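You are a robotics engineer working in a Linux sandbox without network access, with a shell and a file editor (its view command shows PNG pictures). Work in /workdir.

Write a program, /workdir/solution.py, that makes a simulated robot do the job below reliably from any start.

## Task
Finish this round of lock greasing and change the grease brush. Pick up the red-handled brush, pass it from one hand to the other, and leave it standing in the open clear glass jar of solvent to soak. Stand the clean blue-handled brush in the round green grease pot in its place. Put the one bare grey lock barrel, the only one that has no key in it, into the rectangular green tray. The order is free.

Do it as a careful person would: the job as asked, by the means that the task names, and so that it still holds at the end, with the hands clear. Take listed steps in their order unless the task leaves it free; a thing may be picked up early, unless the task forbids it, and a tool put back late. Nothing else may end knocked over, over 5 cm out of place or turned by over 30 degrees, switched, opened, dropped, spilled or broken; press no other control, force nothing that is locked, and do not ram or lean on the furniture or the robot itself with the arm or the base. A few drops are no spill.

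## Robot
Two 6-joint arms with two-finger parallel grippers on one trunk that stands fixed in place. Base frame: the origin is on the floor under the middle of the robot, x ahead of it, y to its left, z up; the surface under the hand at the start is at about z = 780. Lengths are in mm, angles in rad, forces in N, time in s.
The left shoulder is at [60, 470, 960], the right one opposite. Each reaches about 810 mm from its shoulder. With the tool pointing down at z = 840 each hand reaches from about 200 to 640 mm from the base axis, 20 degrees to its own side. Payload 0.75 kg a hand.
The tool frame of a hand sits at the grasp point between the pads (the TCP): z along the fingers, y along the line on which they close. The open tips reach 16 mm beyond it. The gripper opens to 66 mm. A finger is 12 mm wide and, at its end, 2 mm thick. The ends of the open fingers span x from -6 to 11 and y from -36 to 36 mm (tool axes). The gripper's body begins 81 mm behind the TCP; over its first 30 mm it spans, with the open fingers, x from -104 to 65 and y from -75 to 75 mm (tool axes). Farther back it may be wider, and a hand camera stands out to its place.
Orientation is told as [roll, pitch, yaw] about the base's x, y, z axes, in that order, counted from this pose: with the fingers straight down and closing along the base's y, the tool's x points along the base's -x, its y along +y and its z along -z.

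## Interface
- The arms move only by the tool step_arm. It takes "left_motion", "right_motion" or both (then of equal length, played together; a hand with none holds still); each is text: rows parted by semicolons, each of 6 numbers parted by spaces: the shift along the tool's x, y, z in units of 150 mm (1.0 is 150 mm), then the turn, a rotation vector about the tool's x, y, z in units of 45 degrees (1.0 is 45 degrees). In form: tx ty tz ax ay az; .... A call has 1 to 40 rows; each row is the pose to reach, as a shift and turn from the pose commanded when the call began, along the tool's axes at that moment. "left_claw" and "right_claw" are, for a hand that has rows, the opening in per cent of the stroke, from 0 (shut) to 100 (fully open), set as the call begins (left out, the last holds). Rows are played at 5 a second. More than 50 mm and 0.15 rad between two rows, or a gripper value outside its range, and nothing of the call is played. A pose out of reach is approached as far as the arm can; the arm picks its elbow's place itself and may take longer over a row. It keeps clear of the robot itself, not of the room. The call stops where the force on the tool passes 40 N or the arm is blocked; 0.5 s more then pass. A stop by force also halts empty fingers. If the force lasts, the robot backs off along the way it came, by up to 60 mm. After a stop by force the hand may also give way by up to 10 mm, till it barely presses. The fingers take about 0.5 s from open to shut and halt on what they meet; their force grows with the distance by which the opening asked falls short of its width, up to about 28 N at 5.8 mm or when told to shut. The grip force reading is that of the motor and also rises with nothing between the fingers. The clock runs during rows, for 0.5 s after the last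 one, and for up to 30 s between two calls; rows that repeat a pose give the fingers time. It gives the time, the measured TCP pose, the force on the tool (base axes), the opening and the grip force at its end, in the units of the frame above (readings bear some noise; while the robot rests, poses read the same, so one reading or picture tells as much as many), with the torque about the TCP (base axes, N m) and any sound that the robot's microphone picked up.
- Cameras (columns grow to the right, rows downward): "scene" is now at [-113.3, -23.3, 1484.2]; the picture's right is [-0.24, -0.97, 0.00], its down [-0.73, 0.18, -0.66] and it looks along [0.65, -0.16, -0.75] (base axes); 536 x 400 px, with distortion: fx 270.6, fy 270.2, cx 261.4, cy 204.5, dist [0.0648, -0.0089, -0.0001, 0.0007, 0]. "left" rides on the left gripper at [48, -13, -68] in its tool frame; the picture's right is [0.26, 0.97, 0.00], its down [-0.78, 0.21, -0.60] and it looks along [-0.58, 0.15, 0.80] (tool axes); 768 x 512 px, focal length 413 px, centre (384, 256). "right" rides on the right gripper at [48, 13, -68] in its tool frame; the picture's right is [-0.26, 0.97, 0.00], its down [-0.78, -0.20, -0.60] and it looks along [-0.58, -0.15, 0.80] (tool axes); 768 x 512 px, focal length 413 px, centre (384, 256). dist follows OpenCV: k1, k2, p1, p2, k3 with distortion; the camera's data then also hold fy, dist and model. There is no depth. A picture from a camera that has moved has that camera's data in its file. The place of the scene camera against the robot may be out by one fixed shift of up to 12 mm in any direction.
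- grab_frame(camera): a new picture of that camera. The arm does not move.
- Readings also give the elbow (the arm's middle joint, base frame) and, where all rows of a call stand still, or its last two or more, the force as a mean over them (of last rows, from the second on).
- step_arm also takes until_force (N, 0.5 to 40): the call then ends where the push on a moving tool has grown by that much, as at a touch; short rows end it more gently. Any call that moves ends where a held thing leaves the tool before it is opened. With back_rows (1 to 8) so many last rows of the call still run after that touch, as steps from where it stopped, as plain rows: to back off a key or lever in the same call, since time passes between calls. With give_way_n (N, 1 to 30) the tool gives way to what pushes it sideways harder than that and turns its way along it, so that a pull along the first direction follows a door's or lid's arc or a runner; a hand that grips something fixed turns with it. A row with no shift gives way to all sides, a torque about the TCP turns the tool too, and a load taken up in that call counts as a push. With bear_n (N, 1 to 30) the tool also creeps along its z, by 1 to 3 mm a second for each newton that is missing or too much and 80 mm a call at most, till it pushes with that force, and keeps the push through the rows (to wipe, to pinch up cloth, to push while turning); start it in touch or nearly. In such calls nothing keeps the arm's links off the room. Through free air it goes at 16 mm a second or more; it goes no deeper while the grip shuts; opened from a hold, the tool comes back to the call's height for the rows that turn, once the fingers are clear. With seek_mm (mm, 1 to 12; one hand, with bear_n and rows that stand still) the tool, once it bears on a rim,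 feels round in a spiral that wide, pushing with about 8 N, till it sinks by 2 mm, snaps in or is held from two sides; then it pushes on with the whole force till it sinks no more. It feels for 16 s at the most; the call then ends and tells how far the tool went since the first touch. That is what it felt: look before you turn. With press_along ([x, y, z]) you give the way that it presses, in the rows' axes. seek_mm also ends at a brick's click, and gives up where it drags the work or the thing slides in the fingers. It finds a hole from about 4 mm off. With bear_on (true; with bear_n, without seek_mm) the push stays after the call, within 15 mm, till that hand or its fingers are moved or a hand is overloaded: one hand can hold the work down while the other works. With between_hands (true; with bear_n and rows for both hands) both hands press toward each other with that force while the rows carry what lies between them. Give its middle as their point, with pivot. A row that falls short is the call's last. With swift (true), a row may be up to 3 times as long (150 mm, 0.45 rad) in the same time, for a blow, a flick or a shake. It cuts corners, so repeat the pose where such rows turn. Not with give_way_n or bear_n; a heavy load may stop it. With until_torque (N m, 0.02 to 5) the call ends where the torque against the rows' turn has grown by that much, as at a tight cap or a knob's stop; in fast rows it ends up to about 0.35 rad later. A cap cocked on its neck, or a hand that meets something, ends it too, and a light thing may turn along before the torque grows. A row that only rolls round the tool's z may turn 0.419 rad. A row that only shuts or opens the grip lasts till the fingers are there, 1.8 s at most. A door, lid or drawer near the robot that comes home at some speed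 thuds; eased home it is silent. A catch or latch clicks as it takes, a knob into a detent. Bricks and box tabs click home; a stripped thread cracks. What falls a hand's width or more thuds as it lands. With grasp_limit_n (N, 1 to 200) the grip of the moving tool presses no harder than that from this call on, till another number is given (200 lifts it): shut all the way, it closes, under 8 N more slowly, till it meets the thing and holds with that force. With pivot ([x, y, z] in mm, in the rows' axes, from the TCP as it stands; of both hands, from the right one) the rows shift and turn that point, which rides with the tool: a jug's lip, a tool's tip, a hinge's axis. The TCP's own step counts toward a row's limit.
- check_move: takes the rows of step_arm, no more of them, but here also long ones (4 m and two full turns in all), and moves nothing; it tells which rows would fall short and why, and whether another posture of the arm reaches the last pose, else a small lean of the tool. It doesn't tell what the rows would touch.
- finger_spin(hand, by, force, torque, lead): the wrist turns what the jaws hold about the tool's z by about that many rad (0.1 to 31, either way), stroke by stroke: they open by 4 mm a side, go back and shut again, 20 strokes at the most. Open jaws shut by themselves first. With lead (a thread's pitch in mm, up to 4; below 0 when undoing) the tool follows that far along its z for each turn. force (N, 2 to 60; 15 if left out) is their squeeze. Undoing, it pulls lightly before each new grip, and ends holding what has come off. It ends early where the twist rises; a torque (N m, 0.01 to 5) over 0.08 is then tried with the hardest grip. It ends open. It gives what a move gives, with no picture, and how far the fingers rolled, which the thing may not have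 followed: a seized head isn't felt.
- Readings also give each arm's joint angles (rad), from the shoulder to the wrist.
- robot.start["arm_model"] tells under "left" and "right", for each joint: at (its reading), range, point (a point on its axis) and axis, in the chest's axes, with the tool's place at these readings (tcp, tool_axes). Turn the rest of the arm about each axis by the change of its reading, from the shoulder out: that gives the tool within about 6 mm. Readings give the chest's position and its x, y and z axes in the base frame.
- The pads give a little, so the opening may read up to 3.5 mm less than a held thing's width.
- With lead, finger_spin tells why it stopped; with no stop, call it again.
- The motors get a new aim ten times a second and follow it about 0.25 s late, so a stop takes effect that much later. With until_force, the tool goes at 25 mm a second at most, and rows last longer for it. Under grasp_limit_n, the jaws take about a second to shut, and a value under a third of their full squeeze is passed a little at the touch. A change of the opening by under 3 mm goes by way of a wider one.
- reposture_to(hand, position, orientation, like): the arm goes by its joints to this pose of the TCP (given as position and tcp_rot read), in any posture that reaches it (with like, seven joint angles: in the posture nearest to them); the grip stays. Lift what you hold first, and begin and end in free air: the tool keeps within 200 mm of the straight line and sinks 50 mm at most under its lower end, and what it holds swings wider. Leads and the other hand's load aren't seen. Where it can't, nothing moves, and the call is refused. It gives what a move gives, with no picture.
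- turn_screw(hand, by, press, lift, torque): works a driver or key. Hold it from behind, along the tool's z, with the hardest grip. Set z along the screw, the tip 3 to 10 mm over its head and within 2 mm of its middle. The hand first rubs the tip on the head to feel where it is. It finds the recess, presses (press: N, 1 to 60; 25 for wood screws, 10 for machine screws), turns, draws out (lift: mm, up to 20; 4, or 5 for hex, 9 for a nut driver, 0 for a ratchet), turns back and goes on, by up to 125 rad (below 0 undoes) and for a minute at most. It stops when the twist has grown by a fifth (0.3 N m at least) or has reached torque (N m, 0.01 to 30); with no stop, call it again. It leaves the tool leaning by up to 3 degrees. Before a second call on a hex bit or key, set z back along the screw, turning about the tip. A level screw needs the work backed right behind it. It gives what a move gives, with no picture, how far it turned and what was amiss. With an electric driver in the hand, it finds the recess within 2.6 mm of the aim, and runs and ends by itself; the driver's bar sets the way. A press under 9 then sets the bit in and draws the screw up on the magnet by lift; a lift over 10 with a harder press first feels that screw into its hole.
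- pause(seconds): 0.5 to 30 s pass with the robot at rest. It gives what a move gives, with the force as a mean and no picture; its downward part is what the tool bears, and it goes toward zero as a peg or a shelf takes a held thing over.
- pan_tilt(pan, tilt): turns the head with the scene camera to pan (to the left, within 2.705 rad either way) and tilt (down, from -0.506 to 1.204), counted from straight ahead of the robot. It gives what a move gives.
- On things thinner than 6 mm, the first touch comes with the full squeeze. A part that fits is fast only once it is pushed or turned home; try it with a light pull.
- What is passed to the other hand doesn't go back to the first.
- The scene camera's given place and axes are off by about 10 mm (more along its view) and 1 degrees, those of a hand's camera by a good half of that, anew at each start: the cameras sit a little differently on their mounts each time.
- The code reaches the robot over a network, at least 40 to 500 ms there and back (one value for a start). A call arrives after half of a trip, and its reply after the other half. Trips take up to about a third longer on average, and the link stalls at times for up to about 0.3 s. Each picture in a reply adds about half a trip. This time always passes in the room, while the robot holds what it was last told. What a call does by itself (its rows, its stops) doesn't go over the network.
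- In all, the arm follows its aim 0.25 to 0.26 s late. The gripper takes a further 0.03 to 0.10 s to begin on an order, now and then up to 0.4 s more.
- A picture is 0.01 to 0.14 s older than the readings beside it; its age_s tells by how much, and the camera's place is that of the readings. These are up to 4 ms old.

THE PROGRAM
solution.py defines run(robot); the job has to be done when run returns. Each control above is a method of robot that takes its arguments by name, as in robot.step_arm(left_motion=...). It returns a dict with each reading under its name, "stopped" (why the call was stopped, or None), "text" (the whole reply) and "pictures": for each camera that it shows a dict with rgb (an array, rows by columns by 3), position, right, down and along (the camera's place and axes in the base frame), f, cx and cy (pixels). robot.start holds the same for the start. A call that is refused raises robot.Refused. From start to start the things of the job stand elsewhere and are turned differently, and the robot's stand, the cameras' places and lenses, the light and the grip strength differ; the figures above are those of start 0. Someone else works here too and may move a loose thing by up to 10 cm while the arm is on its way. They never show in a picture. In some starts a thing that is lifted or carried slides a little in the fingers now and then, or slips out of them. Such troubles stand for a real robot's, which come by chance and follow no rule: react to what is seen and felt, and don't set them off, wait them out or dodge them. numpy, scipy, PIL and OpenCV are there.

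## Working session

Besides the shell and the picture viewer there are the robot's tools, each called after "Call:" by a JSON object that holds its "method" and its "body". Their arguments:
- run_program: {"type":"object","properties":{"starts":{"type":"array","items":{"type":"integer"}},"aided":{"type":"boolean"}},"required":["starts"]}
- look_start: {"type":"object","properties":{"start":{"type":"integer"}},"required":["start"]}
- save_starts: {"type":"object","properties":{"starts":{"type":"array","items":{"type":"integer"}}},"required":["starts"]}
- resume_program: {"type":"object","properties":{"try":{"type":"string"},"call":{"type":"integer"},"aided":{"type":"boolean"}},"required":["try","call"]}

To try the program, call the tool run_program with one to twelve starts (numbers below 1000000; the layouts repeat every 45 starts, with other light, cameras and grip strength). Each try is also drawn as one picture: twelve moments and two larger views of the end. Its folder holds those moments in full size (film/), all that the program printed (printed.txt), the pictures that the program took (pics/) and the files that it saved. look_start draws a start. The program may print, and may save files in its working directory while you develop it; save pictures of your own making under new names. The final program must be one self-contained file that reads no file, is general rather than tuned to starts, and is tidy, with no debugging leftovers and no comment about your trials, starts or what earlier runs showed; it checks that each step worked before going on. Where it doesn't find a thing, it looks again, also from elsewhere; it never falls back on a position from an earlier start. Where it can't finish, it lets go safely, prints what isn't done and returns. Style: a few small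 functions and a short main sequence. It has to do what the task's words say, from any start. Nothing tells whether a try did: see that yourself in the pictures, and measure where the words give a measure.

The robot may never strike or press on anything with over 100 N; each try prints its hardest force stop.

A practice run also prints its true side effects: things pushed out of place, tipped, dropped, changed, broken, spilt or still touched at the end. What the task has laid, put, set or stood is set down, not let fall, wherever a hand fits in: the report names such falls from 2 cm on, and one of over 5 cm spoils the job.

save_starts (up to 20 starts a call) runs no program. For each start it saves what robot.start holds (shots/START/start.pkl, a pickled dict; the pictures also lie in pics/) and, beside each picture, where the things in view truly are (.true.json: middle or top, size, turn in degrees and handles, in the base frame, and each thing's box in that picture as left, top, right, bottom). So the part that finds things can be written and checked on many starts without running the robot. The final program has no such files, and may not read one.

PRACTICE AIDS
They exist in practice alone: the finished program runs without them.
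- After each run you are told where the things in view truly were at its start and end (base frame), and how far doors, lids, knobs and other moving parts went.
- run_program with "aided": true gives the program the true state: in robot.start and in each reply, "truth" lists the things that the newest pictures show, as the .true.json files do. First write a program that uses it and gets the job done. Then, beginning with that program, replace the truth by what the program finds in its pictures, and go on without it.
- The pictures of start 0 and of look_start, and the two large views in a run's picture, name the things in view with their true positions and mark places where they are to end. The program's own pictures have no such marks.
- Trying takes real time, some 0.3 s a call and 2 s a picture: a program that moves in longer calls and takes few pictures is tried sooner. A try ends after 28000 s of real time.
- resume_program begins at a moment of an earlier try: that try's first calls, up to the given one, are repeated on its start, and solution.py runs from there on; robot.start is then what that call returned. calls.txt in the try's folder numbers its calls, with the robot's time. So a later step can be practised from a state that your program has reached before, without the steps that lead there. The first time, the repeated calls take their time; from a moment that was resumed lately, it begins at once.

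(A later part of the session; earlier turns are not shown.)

```bash
cd /workdir/dev; cat build.sh; wc -l src/*.py; cat src/a_head.py src/b_vision.py
```

```text
#!/bin/sh
cd /workdir/dev; cat src/*.py > sol.py
if [ "$1" = final ]; then cp sol.py ../solution.py; else cat sol.py wrap.py $1 > ../solution.py; fi
python3 -c "import ast;ast.parse(open('/workdir/solution.py').read())"; wc -l sol.py
  149 src/a_head.py
  295 src/b_vision.py
  176 src/c_arm.py
  108 src/d_plan.py
  363 src/e_job.py
 1091 total
"""Change the grease brush and put the bare lock barrel into the green tray.

Lengths are in mm and poses are 4 x 4 matrices in the base frame. The hand cameras
survey the bench, which also calibrates the soft arms. Each thing is looked at again
just before it is touched, and each result is checked in new pictures.
"""
import itertools
from collections import Counter
from contextlib import suppress

import cv2
import numpy as np
from numpy.linalg import inv, norm
from scipy.optimize import least_squares
from scipy.spatial.transform import Rotation

BENCH = 780.0
AHEAD, LEFT, UP = np.eye(3)

# The things. A brush's pose lies at its bristle tip, with x pointing out of the bristles.
BRUSH_LENGTH, HANDLE_LENGTH = 261, 213
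BRUSHES = ("red brush", "blue brush")
THINGS = BRUSHES + ("jar", "pot", "tray", "barrel")
HEIGHT = {"jar": 82, "pot": 66, "tray": 35}
RADIUS = {"jar": 40, "pot": 43}
TIP_OFFSET = {"jar": 28, "pot": 21}  # how far off the middle a brush's tip is set down; grease narrows the pot
LEAN = {"jar": 31, "pot": 40}  # degrees at which that brush all but rests on the far rim
TRAY_HALF = np.array([70, 50])

# The arms.
UPPER_ARM, ELBOW_BEND, FOREARM, HAND = 305.85, 0.196, 300.0, 199.7
JOINT_LOW = np.array([-1.0, -1.7, 0.52, -2.9, 0.3, -2.95])
JOINT_HIGH = np.array([2.0, 1.2, 2.9, 2.9, 2.12, 2.95])
# Likely errors: joint offsets, shoulder shift, camera shift and camera turn.
ERROR_SIZE = np.r_[np.radians([1, 0.5, 0.7, 3, 1.5, 2]), [2.5] * 3, [3] * 3, np.radians([0.4] * 3)]


class Trouble(Exception):
    """A step did not work out."""


class Stopped(Trouble):
    """A move ended early."""


# ---------------------------------------------------------------- geometry

def shift(offset):
    pose = np.eye(4)
    pose[:3, 3] = offset
    return pose


def turn(axis, angle):
    """The pose that turns by `angle` rad about the axis "x", "y" or "z"."""
    i, j = {"x": (1, 2), "y": (2, 0), "z": (0, 1)}[axis]
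    pose = np.eye(4)
    pose[i, i] = pose[j, j] = np.cos(angle)
    pose[j, i] = np.sin(angle)
    pose[i, j] = -pose[j, i]
    return pose


def pose_of(position, rotation):
    pose = shift(position)
    pose[:3, :3] = rotation.as_matrix()
    return pose


def unit(vector):
    return vector / norm(vector)


def frame(position, x, z):
    """The pose with this x axis whose z axis comes nearest to `z`."""
    pose, y = shift(position), unit(np.cross(z, x))
    pose[:3, :3] = np.c_[unit(x), y, np.cross(unit(x), y)]
    return pose


def apply(pose, points):
    return np.asarray(points) @ pose[:3, :3].T + pose[:3, 3]


def rotvec(pose):
    return Rotation.from_matrix(pose[:3, :3]).as_rotvec()


def distance(a, b):
    return norm(a[:3, 3] - b[:3, 3])


def camera_pose(picture):
    axes = np.c_[picture["right"], picture["down"], picture["along"]]
    return pose_of(picture["position"], Rotation.from_matrix(axes))


DOWN = turn("y", np.pi)


class Kinematics:
    """One arm's geometry, as its motors read it and as it truly is."""

    def __init__(self, name, start):
        self.name, self.side = name, 1 if name == "right" else -1
        self.shoulder = np.array([60.0, -470.0 * self.side, 960.0])
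        self.mount = inv(self.pose_in(start)) @ camera_pose(start["pictures"][name])
        self.error = np.zeros(len(ERROR_SIZE))

    def pose_in(self, reply):
        rotation = Rotation.from_euler("xyz", reply[self.name + "_tcp_rot"])
        return pose_of(reply[self.name + "_position"], rotation) @ DOWN

    def elbow(self, q):
        upper = shift(self.shoulder) @ turn("z", self.side * q[0]) @ turn("y", q[1] + ELBOW_BEND)
        return upper @ shift(UPPER_ARM * UP) @ turn("y", q[2] - ELBOW_BEND)

    def read_pose(self, q):
        wrist = turn("z", self.side * q[3]) @ turn("y", q[4]) @ turn("z", self.side * q[5])
        return self.elbow(q) @ shift(FOREARM * UP) @ wrist @ shift(HAND * UP)

    def read_joints(self, pose):
        x, y, z = wrist = apply(pose, -HAND * UP) - self.shoulder
        span = min(norm(wrist), UPPER_ARM + FOREARM - 0.01)
        heading, slope = np.arctan2(y, x), np.arctan2(np.hypot(x, y), z)
        upper = slope - np.arccos((UPPER_ARM**2 + span**2 - FOREARM**2) / (2 * UPPER_ARM * span))
        fore = slope + np.arccos((FOREARM**2 + span**2 - UPPER_ARM**2) / (2 * FOREARM * span))
        m = turn("y", -fore) @ turn("z", -heading) @ pose
        return np.array([self.side * heading, upper - ELBOW_BEND, fore - upper + ELBOW_BEND,
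                         self.side * np.arctan2(m[1, 2], m[0, 2]), np.arccos(np.clip(m[2, 2], -1, 1)),
                         self.side * np.arctan2(m[2, 1], -m[2, 0])])

    def true_pose(self, q):
        return shift(self.error[6:9]) @ self.read_pose(q + self.error[:6])

    def true_camera(self, q):
        twist = pose_of([0, 0, 0], Rotation.from_rotvec(self.error[12:]))
        return self.true_pose(q) @ shift(self.error[9:12]) @ self.mount @ twist

    def joints_for(self, pose):
        """The joint readings that truly put the tool at `pose`."""
        return self.read_joints(shift(-self.error[6:9]) @ pose) - self.error[:6]

    def slack(self, *poses):
        """How far the joints stay from their ends, in rad; not above 0 unless one posture reaches all the poses."""
        q = np.array([self.joints_for(pose) for pose in poses])
        return min(np.min(q - JOINT_LOW), np.min(JOINT_HIGH - q), 1.2 - np.ptp(q, axis=0).max())


# ---------------------------------------------------------------- seeing

MAP_CORNER, MAP_SIZE = np.array([200, -600]), np.array([640, 1200])


def opened(mask, size):
    disc = cv2.getStructuringElement(cv2.MORPH_ELLIPSE, (size, size))
    return cv2.morphologyEx(mask.astype(np.uint8), cv2.MORPH_OPEN, disc)


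def grown(mask, size):
    return cv2.dilate(mask.astype(np.uint8), np.ones((size, size))) > 0


def patches(mask, least_area):
    _, labels, stats, _ = cv2.connectedComponentsWithStats(mask.astype(np.uint8))
    return [labels == label for label in 1 + np.flatnonzero(stats[1:, cv2.CC_STAT_AREA] > least_area)]


def silhouettes(mask, content=False):
    """Fill the convex hull of each large patch in the mask; patches joined by `content` are one."""
    mask, filled = opened(mask, 3), np.zeros(mask.shape, np.uint8)
    for patch in patches(grown(mask | content, 11), 700):
        if np.sum(mask * patch) > 250:
            cv2.fillConvexPoly(filled, cv2.convexHull(cv2.findNonZero(mask * patch)), 1)
    return filled > 0


def colour_masks(rgb):
    """Sort the pixels by colour, with the bench as white. The black robot hides what is behind it."""
    image = cv2.GaussianBlur(rgb.astype(np.float32), (0, 0), 0.8)
    level = image.sum(axis=2)
    low, high = np.percentile(level[level > 0.7 * np.percentile(level, 98)], [30, 80])
    image /= np.median(image[(low <= level) & (level <= high)], axis=0)
    hue, sat, val = cv2.split(cv2.cvtColor(image, cv2.COLOR_RGB2HSV))

    def tint(middle, spread, least_sat, least_val):
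        return (abs((hue - middle + 180) % 360 - 180) < spread) & (sat > least_sat) & (val > least_val)

    red, blue, bristles = tint(354, 14, 0.4, 0.35), tint(225, 12, 0.4, 0.3), tint(40, 14, 0.2, 0.55)
    black = (val < 0.33) & (sat * val < 0.045)
    seen = np.ones(val.shape, bool)
    for patch in patches(opened(black, 5), 6000):
        seen &= ~grown(patch, 7) | red | blue
    steel = tint(212, 35, 0.07, 0.2) & (val < 1) & ~grown(opened(blue & (sat > 0.5), 3), 7)
    steel = ~grown(~grown(opened(steel, 3), 5), 5)
    dark = opened((val < 0.38) & (sat * val < 0.06), 5) > 0
    grease = tint(45, 25, 0.35, 0.05) & (val < 0.55)
    masks = {"red brush": red, "blue brush": blue, "bristles": bristles, "yellow": tint(52, 14, 0.27, 0.55),
             "pot": silhouettes(tint(90, 22, 0.25, 0.1), grease), "tray": silhouettes(tint(150, 18, 0.27, 0.1)),
             "steel": steel, "black": black, "metal": steel | black & (val < 0.25), "key": steel | dark,
             "bench": (sat < 0.25) & (val > 0.5) & ~steel & ~bristles, "seen": seen}
    return {name: mask & seen for name, mask in masks.items()}


def differ(before, after):
    """Whether two pictures from one place differ by anything bulkier than a brush or the barrel."""
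    change = cv2.GaussianBlur(np.log((after + 30.0) / (before + 30.0)), (0, 0), 1)
    return opened(abs(change - np.median(change, axis=(0, 1))).max(axis=2) > 0.1, 15).any()


class Shot:
    """A hand camera's picture and the place from which it was taken."""

    def __init__(self, arm, picture):
        self.arm, self.rgb, self.masks = arm, picture["rgb"], colour_masks(picture["rgb"])
        self.lens = np.array([[picture["f"], 0, picture["cx"]], [0, picture["f"], picture["cy"]], [0, 0, 1]])
        self.joints = arm.read_joints(camera_pose(picture) @ inv(arm.mount))
        self.camera = arm.true_camera(self.joints)

    def plan_view(self, image, z, step=1):
        """The image as a map of the level plane at height z, with `step` mm a pixel."""
        plane = np.array([[step, 0, MAP_CORNER[0]], [0, step, MAP_CORNER[1]], [0, 0, z], [0, 0, 1]])
        warp = self.lens @ inv(self.camera)[:3] @ plane
        columns, rows = MAP_SIZE // step
        in_front = warp[2, 0] * np.arange(columns) + warp[2, 1] * np.arange(rows)[:, None] + warp[2, 2] > 0
        flags = cv2.INTER_LINEAR | cv2.WARP_INVERSE_MAP
        return cv2.warpPerspective(image.astype(np.float32), warp, (columns, rows), flags=flags) * in_front

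    def sample(self, name, points):
        """Whether each point shows in the mask of this name."""
        pixels = apply(inv(self.camera), points) @ self.lens.T
        u, v = np.rint(pixels[:, :2] / np.maximum(pixels[:, 2:], 1)).astype(int).T
        rows, columns = self.masks[name].shape
        inside = (pixels[:, 2] > 1) & (0 <= u) & (u < columns) & (0 <= v) & (v < rows)
        return inside & self.masks[name][v * inside, u * inside]


def specks(shot):
    """The small stains on the bench: their places, and a pattern of each one's surroundings."""
    def blur(image, sigma):
        return cv2.GaussianBlur(image, (0, 0), sigma)

    grey = np.log(shot.rgb.astype(np.float32) @ np.float32([0.2, 0.3, 0.5]) + 8)
    smooth, box = blur(grey, 1), np.ones((13, 13))
    ground = cv2.morphologyEx(smooth, cv2.MORPH_CLOSE, np.ones((9, 9)))
    top = cv2.dilate(ground, box)
    plain = (top - cv2.erode(smooth, box) < 0.3) & (top - cv2.erode(ground, box) < 0.07)
    plain = shot.plan_view(plain & (smooth > np.percentile(smooth, 90) - 0.45), BENCH)
    flat = shot.plan_view(grey, BENCH) * plain
    wide, fine = (blur(flat, sigma) / (blur(plain, sigma) + 1e-6) for sigma in (3.5, 1))
    dark = (wide - fine) * (plain > 0.99)
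    peaks = (dark == cv2.dilate(dark, np.ones((9, 9)))) & (dark > 0.005) & ~grown(plain < 0.99, 5)
    spots = np.argwhere(peaks)[np.argsort(-dark[peaks])[:200], ::-1]
    soft = np.pad(np.tanh(blur(dark, 1.5) / 0.004), 24)
    patterns = np.reshape([soft[y:y + 49:2, x:x + 49:2] for x, y in spots], (-1, 25, 25))
    patterns[:, 10:15, 10:15] = 0
    patterns = patterns.reshape(-1, 625)
    places = np.c_[spots + MAP_CORNER, np.full(len(spots), BENCH)]
    return places, patterns / (norm(patterns, axis=1, keepdims=True) + 1e-9)


def shared_specks(shots):
    """For each speck that two shots show: the two shots' numbers and their rays to it."""
    found = [specks(shot) for shot in shots]
    for i, j in itertools.combinations([k for k in range(len(shots)) if len(found[k][0])], 2):
        likeness = found[i][1] @ found[j][1].T * (norm(found[i][0][:, None] - found[j][0], axis=2) < 90)
        for a in np.argsort(-likeness.max(axis=1))[:25]:
            b = likeness[a].argmax()
            if likeness[a, b] > 0.42 and likeness[:, b].argmax() == a:
                yield (i, j), [apply(inv(shots[k].camera), found[k][0][n]) for k, n in ((i, a), (j, b))]


def calibrate(arms, shots):
    """Fit the arms' errors so that all shots agree on the bench's specks; tell how many do."""
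    matches = list(shared_specks(shots))
    if not matches:
        return 0
    pairs, rays = map(np.array, zip(*matches))

    def gaps(errors):
        for arm, error in zip(arms, errors.reshape(2, -1)):
            arm.error = error * ERROR_SIZE
        for shot in shots:
            shot.camera = shot.arm.true_camera(shot.joints)
        cameras = np.array([shot.camera for shot in shots])[pairs]
        along = np.einsum("nkij,nkj->nki", cameras[..., :3, :3], rays)
        hits = cameras[..., :2, 3] + along[..., :2] * (BENCH - cameras[..., 2:3, 3]) / along[..., 2:]
        return hits[:, 0] - hits[:, 1]

    errors = np.concatenate([arm.error / ERROR_SIZE for arm in arms])
    for tolerance in (10, 10, 10, 2, 2, 2):
        weights = 0.4 / np.hypot(tolerance, norm(gaps(errors), axis=1, keepdims=True))
        errors = least_squares(lambda e: np.r_[(gaps(e) * weights).ravel(), e], errors, max_nfev=2).x
    return np.sum(norm(gaps(errors), axis=1) < 2)


def share(shots, name, z, step):
    """Maps of the plane at height z: the share of each spot's views that show the mask, and how sure that is."""
    def weight(masks):
        may_hide_barrel = name == "steel" and (masks["tray"] | masks["pot"]) & ~masks[name]
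        return masks["seen"] - 0.8 * may_hide_barrel

    hits = sum(shot.plan_view(shot.masks[name], z, step) for shot in shots)
    views = sum(shot.plan_view(weight(shot.masks), z, step) for shot in shots)
    return hits / (views + 1e-6), views / (views + 0.02 * len(shots))


def agreement(votes, sure, area):
    """At each spot, the mean vote over the area around it, as far as that is seen; low if it is not."""
    agreed, seen = (cv2.filter2D(image, -1, area / area.sum(), borderType=cv2.BORDER_CONSTANT)
                    for image in (votes * sure, sure))
    return (agreed + 0.4 * np.maximum(0.6 - seen, 0)) / np.maximum(0.1 + 0.9 * seen, 0.64)


def template(name, x, y):
    """How a thing looks from above, in its own axes: (mask, whether it shows, at what height, where)."""
    radius = np.hypot(x, y)
    if name == "jar":
        off_band = abs(radius - 32)
        return [("yellow", True, 67, off_band < 1.2), ("yellow", False, 67, abs(off_band - 9) < 2)]
    if name == "pot":
        return [("pot", True, 0, radius < 40), ("pot", True, HEIGHT[name], radius < RADIUS[name])]
    if name == "tray":
        margin = np.minimum(TRAY_HALF[0] - abs(x), TRAY_HALF[1] - abs(y))
        return [("tray", True, 0, margin > 9), ("tray", True, HEIGHT[name], margin > 0)]
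    gap = np.maximum(abs(x) - 16.5, abs(y) - 6.5)
    keyless = [("key", False, 6, (abs(x - end) < 11) & (abs(y) < 7)) for end in (-32, 32)]
    return [("steel", True, 6, gap < 0)] + 2 * [("metal", False, 6, abs(gap - 5) < 3)] + keyless


def find_shape(shots, name, near=None):
    """The best match for the jar, pot, tray or barrel, anywhere or `near` a pose: (score up to 1, pose)."""
    step = 1 if name in RADIUS else 2
    y, x = np.mgrid[-45:46, -45:46] * step
    span = [[0, 0], MAP_SIZE] if near is None else near[:2, 3] - MAP_CORNER + [[-180], [180]]
    low, high = np.clip(span, 0, MAP_SIZE).astype(int) // step
    maps = [np.array(share(shots, mask, BENCH + height, step))[:, low[1]:high[1], low[0]:high[0]]
            for mask, _, height, _ in template(name, x, y)]
    matches = []
    for yaw in [0] if name in RADIUS else np.radians(np.arange(0, 180, 5)):
        layers = template(name, x * np.cos(yaw) + y * np.sin(yaw), y * np.cos(yaw) - x * np.sin(yaw))
        scores = np.prod([agreement(votes if shows else 1 - votes, sure, area)
                          for (votes, sure), (_, shows, _, area) in zip(maps, layers)], axis=0)
        _, score, _, spot = cv2.minMaxLoc(scores)
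        place = [*(MAP_CORNER + step * (low + spot)), BENCH + (6 if name == "barrel" else 0)]
        matches.append((score, shift(place) @ turn("z", yaw)))
    return max(matches, key=lambda match: match[0])


def map_points(mask, z, step):
    spots = np.argwhere(mask)[:, ::-1] * step + MAP_CORNER
    return np.c_[spots, np.full(len(spots), z)]


def find_free_spots(shots):
    """Places with bare bench all around."""
    return map_points(~grown(share(shots, "bench", BENCH, 4)[0] < 0.5, 19)[::6, ::6], BENCH, 24)


def find_clutter(shots):
    """Points that fill whatever stands on the bench: columns past which no shot sees the bench."""
    bench = opened(share(shots, "bench", BENCH, 12)[0] > 0.8, 9)
    solid, points = cv2.fillConvexPoly(bench, cv2.convexHull(cv2.findNonZero(bench)), 1) > 0, []
    for z in BENCH + np.arange(0, 200, 18):
        clear, sure = share(shots, "bench", z, 12)
        solid &= (clear < 0.1) & (sure > 0.7)
        points.append(map_points(opened(solid, 3), z, 12))
    return np.vstack(points[1:])


def streaks(shot, name):
    """The longest thin streaks of a colour, each as a pose at the camera: x aims at it, y is square to it."""
    mask = shot.masks[name] & ~grown(opened(shot.masks[name], 31), 5)
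    for _ in range(2):
        lines = cv2.HoughLines(mask.astype(np.uint8), 2, np.pi / 360, 80)
        if lines is None:
            return
        (offset, angle), pixels = lines[0, 0], np.argwhere(mask)[:, ::-1]
        pixels = pixels[abs(pixels @ [np.cos(angle), np.sin(angle)] - offset) < 16]
        mask[pixels[:, 1], pixels[:, 0]] = False
        du, dv, u, v = cv2.fitLine(pixels.astype(np.float32), cv2.DIST_HUBER, 6, 0.01, 0.001).ravel()
        to_ray = shot.camera[:3, :3] @ inv(shot.lens)
        yield frame(shot.camera[:3, 3], to_ray @ [u, v, 1], to_ray @ [du, dv, 0])


def brush_on_line(shots, name, line, drag=0):
    """Slide a brush along the x axis of `line` to where it fits the shots, less `drag` a mm: (score up to 1, pose)."""
    along, from_butt = np.arange(-330, 331), np.arange(-20, BRUSH_LENGTH)

    def shows(mask, aside=0):
        return np.array([shot.sample(mask, apply(line, np.outer(along, AHEAD)) + aside * across)
                         for shot, across in zip(shots, acrosses)])

    acrosses = [unit(np.cross(line[:3, 0], line[:3, 3] - shot.camera[:3, 3])) for shot in shots]
    seen, coloured = shows("seen"), shows(name)
    thin, missing = coloured & ~shows(name, 9) & ~shows(name, -9), seen & ~coloured & ~shows("black")
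    on_handle = (0 <= from_butt) & (from_butt < HANDLE_LENGTH)
    clues = [(1.0 * thin - missing, on_handle * (1.4 - 0.8 * from_butt / HANDLE_LENGTH)), (thin, -2 * ~on_handle),
             (shows("bristles") - shows("bench") / 2, 2 * (from_butt > BRUSH_LENGTH - 22))]
    views = np.maximum(seen.sum(axis=0) + 0.02 * len(shots), 1)
    tips = along[len(from_butt) - 1:]
    scores = sum(np.correlate(votes.sum(axis=0) / views, weights) for votes, weights in clues) / BRUSH_LENGTH
    scores -= drag * abs(tips)
    return scores.max(), line @ shift(tips[scores.argmax()] * AHEAD)


def find_brush(shots, name, near=None):
    """The best match for a brush, anywhere or pointing roughly as the pose `near` does: (score up to 1, pose).

    Its line is where the planes through two streaks meet, or one of them and the plane on which it lies.
    """
    sheets = [sheet for shot in shots for sheet in streaks(shot, name)]
    if near is not None and apply(near, -BRUSH_LENGTH / 2 * AHEAD)[2] > BENCH + 14:
        sheets.append(frame(near[:3, 3], near[:3, 0], np.cross(UP, near[:3, 0])))
    else:
        sheets.append(frame((BENCH + 4) * UP, AHEAD, LEFT))
    matches = [(0, None)]
    for sheet, other in itertools.combinations(sheets, 2):
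        (eye, ray), normal = sheet[:3, [3, 0]].T, other[:3, 1]
        axis = np.cross(sheet[:3, 1], normal)
        depth = (other[:3, 3] - eye) @ normal / (ray @ normal) if abs(ray @ normal) > 0.2 else 0
        for way in (unit(axis), -unit(axis)) if 60 < depth < 900 else ():
            if way[2] < 0.3 if near is None else way @ near[:3, 0] > 0.5:
                matches.append(brush_on_line(shots, name, frame(eye + depth * ray, way, ray)))
    return max(matches, key=lambda match: match[0])


def find(shots, name, near=None):
    return (find_brush if name in BRUSHES else find_shape)(shots, name, near)


def find_held_brush(shots, name, pose, pinch):
    """The pose of a brush that may have slid and swung from `pose` between fingertips at the point `pinch`."""
    to_tip = shift((pose[:3, 3] - pinch) @ pose[:3, 0] * AHEAD)
    poses, weights = [], []
    for offset, swing in itertools.product(range(-10, 11, 2), np.radians(range(-60, 61))):
        line = pose @ inv(to_tip) @ shift(offset * UP) @ turn("y", swing) @ to_tip
        score, found = brush_on_line(shots, name, line, drag=0.003)
        poses.append(found)
        weights.append(np.exp(60 * score - abs(offset) / 4 - 10 * abs(swing)))
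    mean = np.average(poses, axis=0, weights=weights)
    return frame(*mean[:3, [3, 0, 2]].T)
```

```bash
cd /workdir/dev; cat src/c_arm.py src/d_plan.py
```

```text
# ---------------------------------------------------------------- moving

OPEN, EMPTY = 66, 0.7
SHOULDER_SAG = 6e-5  # rad by which a rising shoulder trails its aim, for each mm of reach
PINCH = np.array([2.5, 0, 10])  # where a thing sits between the fingertips, in the tool's axes
HAND_BOXES = np.array([[[-28, -76, -115], [32, 76, -72]], [[30, -26, -115], [65, 26, -58]],
                       [[-104, -26, -150], [0, 26, -83]], [[-37, -37, -235], [37, 37, -115]]])
FOREARM_BOX = np.array([[[-40, -40, 0], [40, 40, FOREARM]]])
BRUSH_BOXES = np.array([[[-BRUSH_LENGTH, -4, -4], [-135, 4, 4]], [[-135, -4, -4], [0, 4, 4]]])
BARREL_BOX = np.array([[[-16, -5, -5], [16, 5, 5]]])


def finger_boxes(opening):
    """The tapering fingers and the gap between them, as a stack of slices."""
    slices = [(z, 0.33 * (21 - z)) for z in range(16, -72, -11)]
    return np.array([[[-3 - taper, -opening / 2 - 2 - taper, z - 11], [8.5 + taper, opening / 2 + 2 + taper, z]]
                     for z, taper in slices])


def box_points(pose, boxes, per_edge):
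    grid = np.array(list(itertools.product(np.linspace(0, 1, per_edge), repeat=3)))[:, None]
    return apply(pose, (boxes[:, 0] + grid * (boxes[:, 1] - boxes[:, 0])).reshape(-1, 3))


def box_gap(pose, boxes, cloud):
    """The distance from the boxes to the nearest point of the cloud, up to 40."""
    local = apply(inv(pose), cloud)
    local = local[np.all((local > boxes.min(axis=(0, 1)) - 40) & (local < boxes.max(axis=(0, 1)) + 40), axis=1), None]
    return norm(np.maximum(np.maximum(boxes[:, 0] - local, local - boxes[:, 1]), 0), axis=2).min(initial=40)


def raised(pose, height):
    return shift(height * UP) @ pose


def backed(pose, way):
    return pose @ shift(-way * UP)


def between(start, end, spacing):
    """Poses along the straight way to `end`, at most `spacing` mm and 0.12 rad apart."""
    change = inv(start) @ end
    count = 1 + int(max(distance(start, end) / spacing, norm(rotvec(change)) / 0.12))
    return [start @ pose_of(part * change[:3, 3], Rotation.from_rotvec(part * rotvec(change)))
            for part in np.arange(1, count + 1) / count]


def persist(move):
    """Give a harmless move more tries if it is stopped."""
    for _ in range(3):
        with suppress(Stopped):
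            return move()
    return move()


class Arm(Kinematics):
    """One arm with its gripper and camera. Its methods take true poses."""

    def __init__(self, robot, name):
        super().__init__(name, robot.start)
        self.robot = robot
        self.home = self.joints_for(shift([250, -400 * self.side, 1100]) @ DOWN)
        self.load, self.hold = None, None  # the thing in the fingers, and its pose in the tool's axes
        self.command = self.pose_in(robot.start)
        self.note(robot.start)

    def note(self, reply):
        self.reading, self.width = self.pose_in(reply), reply[self.name + "_width"]
        self.joints = self.read_joints(self.reading)

    @property
    def pose(self):
        return self.true_pose(self.joints)

    @property
    def is_stretched(self):
        """With the elbow nearly straight, joint friction alone can read as a force that stops the arm."""
        return self.joints[2] < 1.1

    def parts(self, q, opening, working=False):
        """The arm's solid parts as (pose, boxes). At work, the part of a brush that goes into a vessel is left out."""
        tool = self.true_pose(q)
        parts = [(self.elbow(q), FOREARM_BOX), (tool, HAND_BOXES), (tool, finger_boxes(opening))]
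        if self.load:
            parts.append((tool @ self.hold, BRUSH_BOXES[:1 if working else 2] if self.load in BRUSHES else BARREL_BOX))
        return parts

    def clearance(self, q, cloud, opening=None, working=False):
        """The room left to the bench and the cloud. At work, the fingers and the load may touch the bench."""
        parts = self.parts(q, opening or (self.width if self.load else OPEN), working)
        heights = [box_points(pose, boxes, 2)[:, 2].min() - BENCH for pose, boxes in parts[:2 if working else 4]]
        return min(heights + [box_gap(pose, boxes, cloud) for pose, boxes in parts])

    def look(self):
        return Shot(self, self.robot.grab_frame(camera=self.name)["pictures"][self.name])

    def play(self, commands, opening=None):
        """Send the poses as one call, and check that the arm got through them with its load."""
        rows = [np.r_[row[:3, 3] / 150, rotvec(row) / np.radians(45)] for row in inv(self.command) @ commands]
        order = {self.name + "_motion": ";".join(" ".join(f"{value:.6f}" for value in row) for row in rows)}
        if opening is not None:
            order[self.name + "_claw"] = 100 * min(opening / OPEN, 1)
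        try:
            reply = self.robot.step_arm(**order)
        except self.robot.Refused as refusal:
            raise Trouble(f"the {self.name} arm's move was refused ({refusal})") from None
        self.note(reply)
        stopped = reply["stopped"] or "as far as the arm can" in reply["text"]
        self.command = self.reading if stopped else commands[-1]
        if self.load and self.width < EMPTY:
            lost, self.load = self.load, None
            raise Trouble(f"the {lost} slipped out of the {self.name} hand")
        if stopped:
            raise Stopped(f"the {self.name} arm was stopped")

    def follow(self, path):
        stops = [self.command] + [self.read_pose(q) for q in path + path[-1:]]
        commands = [pose for start, end in zip(stops, stops[1:]) for pose in between(start, end, 45)]
        for first in range(0, len(commands), 24):
            self.play(commands[first:first + 24], None if self.load else OPEN)

    def glide(self, pose, opening=None):
        self.play(between(self.command, self.read_pose(self.joints_for(pose)), 20), opening)

    def creep(self, pose):
        """Go slowly to the pose, in steps that each aim past their goal by as much as the soft joints trail.

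        The shoulder sticks the most, so each step first takes up its play in the way that it is to turn.
        """
        for step in between(self.pose, pose, 14):
            aim, change = self.read_joints(self.command), self.joints_for(step) - self.joints
            sag = norm((backed(step, 150)[:3, 3] - self.shoulder)[:2]) * SHOULDER_SAG
            aim[1] = min(aim[1], self.joints[1] - sag) if change[1] < 0 else max(aim[1], self.joints[1] + 0.005)
            start = self.read_pose(aim)
            self.play(between(self.command, start, 40) + between(start, self.read_pose(aim + change), 6))

    def press_down(self, pose, depths):
        """Sink by these depths below the pose until something holds the hand up; then ease off."""
        with suppress(Stopped):
            for depth in depths:
                self.creep(raised(pose, -depth))
                shortfall = self.pose[2, 3] - pose[2, 3] + depth
                if shortfall > 2 and depth > depths[0]:
                    self.play([raised(self.command, shortfall)])
                    break
        if self.pose[2, 3] - pose[2, 3] > 14:
            raise Trouble(f"something is in the {self.name} hand's way")

    def withdraw(self, just_clear, well_clear):
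        persist(lambda: self.creep(just_clear))
        persist(lambda: self.glide(well_clear))

    def set_fingers(self, opening):
        persist(lambda: self.play([self.command] * 3, opening))

    def grip(self, name, pose, opening):
        """Shut the fingers on the thing that lies at `pose`; open them again unless their width fits it."""
        local = inv(self.pose) @ pose
        if abs(local[1, 0]) > 0.85:
            width = 33
        else:
            local, width = frame(local[:3, 3] * [1, 0, 1], local[:3, 0] * [1, 0, 1], UP), 6.5 if name in BRUSHES else 13
        with suppress(Stopped):
            self.set_fingers(0)
        if not max(width - 6, EMPTY) < self.width < width + 3:
            self.release(opening)
            raise Trouble(f"the {self.name} hand missed the {name}")
        self.load, self.hold = name, local

    def release(self, opening):
        self.set_fingers(self.width + 6)
        self.load = None
        if opening > self.width + 3:
            self.set_fingers(opening)


# ---------------------------------------------------------------- ways to do things
# Each of these yields options (cost, pose to come from, pose to work at, finger opening).

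SURVEY = [((340, -220, 1060), 0, 0), ((360, -40, 1040), 0, 0), ((470, -70, 1010), -55, 50),
          ((470, -90, 1020), -90, 10), ((470, -220, 1020), 80, 0), ((490, -130, 1010), 150, 50)]


def turned(axis, degrees):
    return turn(axis, np.radians(degrees))


def survey_views(arm, view, aside):
    """A view (place, yaw, lean) of the right hand, mirrored for the left, or a higher one nearby."""
    place, yaw, lean = view
    for back, up in itertools.product(range(0, 121, 20), range(0, 121, 40)):
        position = (place + aside + [-back, -back, up]) * [1, arm.side, 1]
        pose = shift(position) @ turned("z", yaw * arm.side) @ turned("y", lean) @ DOWN
        yield (back + up) / 8, pose, pose, OPEN


def viewpoints(arm, target, best_way):
    """Poses that show the target between the open fingers, best seen along or against `best_way`."""
    for heading, lean, gap in itertools.product(range(-120, 121, 15), range(-20, 31, 10), range(270, 631, 60)):
        aimed = turned("z", heading) @ turned("y", -lean) @ DOWN
        pose = shift(target) @ aimed @ shift(-apply(arm.mount, gap * UP))
        yield abs(gap - 390) / 10 - 60 * abs((pose @ arm.mount)[:3, 2] @ best_way), pose, pose, OPEN


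def pinching(cost, pose, opening):
    """The option that brings the pinch point down to `pose`."""
    tool = pose @ shift(-PINCH)
    return cost, raised(tool, 30) @ shift([25, 0, -65]), tool, opening


def brush_grasps(brush, from_tip):
    level = frame(brush[:3, 3], brush[:3, 0], -UP)
    for slide, pitch, roll in itertools.product((0, -10, 10, -20), range(-30, 31, 6), (0, -6, 6)):
        pose = level @ shift(-(from_tip + slide) * AHEAD) @ turned("x", roll) @ turned("y", pitch)
        yield pinching(abs(slide) + abs(pitch) + 3 * abs(roll), pose, 32)


def barrel_grasps(barrel):
    """From end to end, or by its sides, where fingers that shut askew turn it into line."""
    skews = (0, -15, 15, -30, 30, -40, 40, 90)
    for spin, skew, pitch, roll in itertools.product((0, 180), skews, range(-45, 46, 5), range(-20, 21, 5)):
        cost, opening = (10 + roll**2 / 2, 52) if skew == 90 else (1.5 * abs(skew) + roll**2 / 5, 36)
        pose = barrel @ turned("z", spin + skew) @ DOWN @ turned("x", roll) @ turned("y", pitch)
        yield pinching(cost + abs(pitch), pose, opening)


def set_downs(arm, spots, lifts):
    """Bring the load down on one of the (cost, place) spots, or to a lift above it."""
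    for (cost, spot), lift, lean, spin in itertools.product(spots, lifts, range(0, 71, 5), range(0, 360, 45)):
        x, y, _ = spot - arm.shoulder
        leaning = turn("z", np.arctan2(y, x)) @ turned("y", -lean) @ turned("z", spin)
        option = pinching(cost + lean + 3 * lift, shift(spot + (8 + lift) * UP) @ leaning @ DOWN, arm.width + 6)
        yield option[0] + 40 * abs((option[2] @ arm.hold)[2, 0]), *option[1:]


def tray_spots(tray):
    return [((abs(x) + abs(y)) / 4, apply(tray, [x, y, 3])) for x in range(-42, 43, 14) for y in range(-24, 25, 12)]


def takings(giver_pose, hold):
    """Take the brush from across the giving hand, nearer to the end of its handle."""
    level = frame(hold[:3, 3], hold[:3, 0], UP)
    from_tip = (hold[:3, 3] - PINCH) @ hold[:3, 0]
    for gap, angle in itertools.product((50, 60), range(120, 241, 15)):
        pose = giver_pose @ level @ shift(-(from_tip + gap) * AHEAD) @ turned("x", angle) @ shift([-PINCH[0], 0, -4])
        yield abs(from_tip + gap - 160) / 3 - abs(angle - 180) / 6, backed(pose, 100), pose, OPEN


def offerings(giver, taker):
    """Hold the brush out level between the arms, where the other hand can take it."""
    for x, y, z, heading in itertools.product((400, 340), (-60, 0, -120), (930, 980, 1030), range(0, 360, 30)):
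        axis = turned("z", heading)[:3, 0]
        across = np.cross(UP, axis) * np.sign(axis[0]) * giver.side
        pose = frame([x, y, z], axis, np.sqrt(3) * across - UP)
        if any(taker.slack(near, at) > 0.15 for _, near, at, _ in takings(pose, giver.hold)):
            yield (400 - x + abs(y + 60) + z - 930) / 10 + 20 * abs(axis[1]), pose, pose, OPEN


def standings(arm, vessel, place):
    """Bring the brush in by the middle of the mouth, leaning as it will rest: from one wall to the far rim."""
    other_hands_view = unit(place[:3, 3] - [350, 80 * arm.side, 1000])
    for heading, spin in itertools.product(range(-180, 180, 10), range(-90, 91, 15)):
        floor = raised(shift(place[:3, 3]), 5) @ turned("z", heading * arm.side)
        tool = turned("y", 90 + LEAN[vessel]) @ turned("x", spin) @ inv(arm.hold)
        near, at = (floor @ shift(tip) @ tool for tip in ((HEIGHT[vessel] + 45) * UP, -TIP_OFFSET[vessel] * AHEAD))
        yield abs(heading) / 8 + abs(spin) / 6 - 40 * abs(at[:3, 1] @ other_hands_view), near, at, OPEN


def middle(name, pose):
    return outline(name, pose).mean(axis=0)


def outline(name, pose):
    """Points on a thing, to keep clear of."""
    if name in BRUSHES:
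        return apply(pose, np.outer(np.arange(-BRUSH_LENGTH, 1, 9), AHEAD))
    if name == "barrel":
        return box_points(pose, BARREL_BOX, 2)
    angles = np.linspace(0, 2 * np.pi, 64, endpoint=False)
    ring = np.c_[np.cos(angles), np.sin(angles)]
    ring = ring * RADIUS[name] if name in RADIUS else ring / abs(ring).max(axis=1, keepdims=True) * (TRAY_HALF - 3)
    return apply(pose, [[x, y, z] for x, y in ring for z in range(HEIGHT[name], 0, -20)])
```

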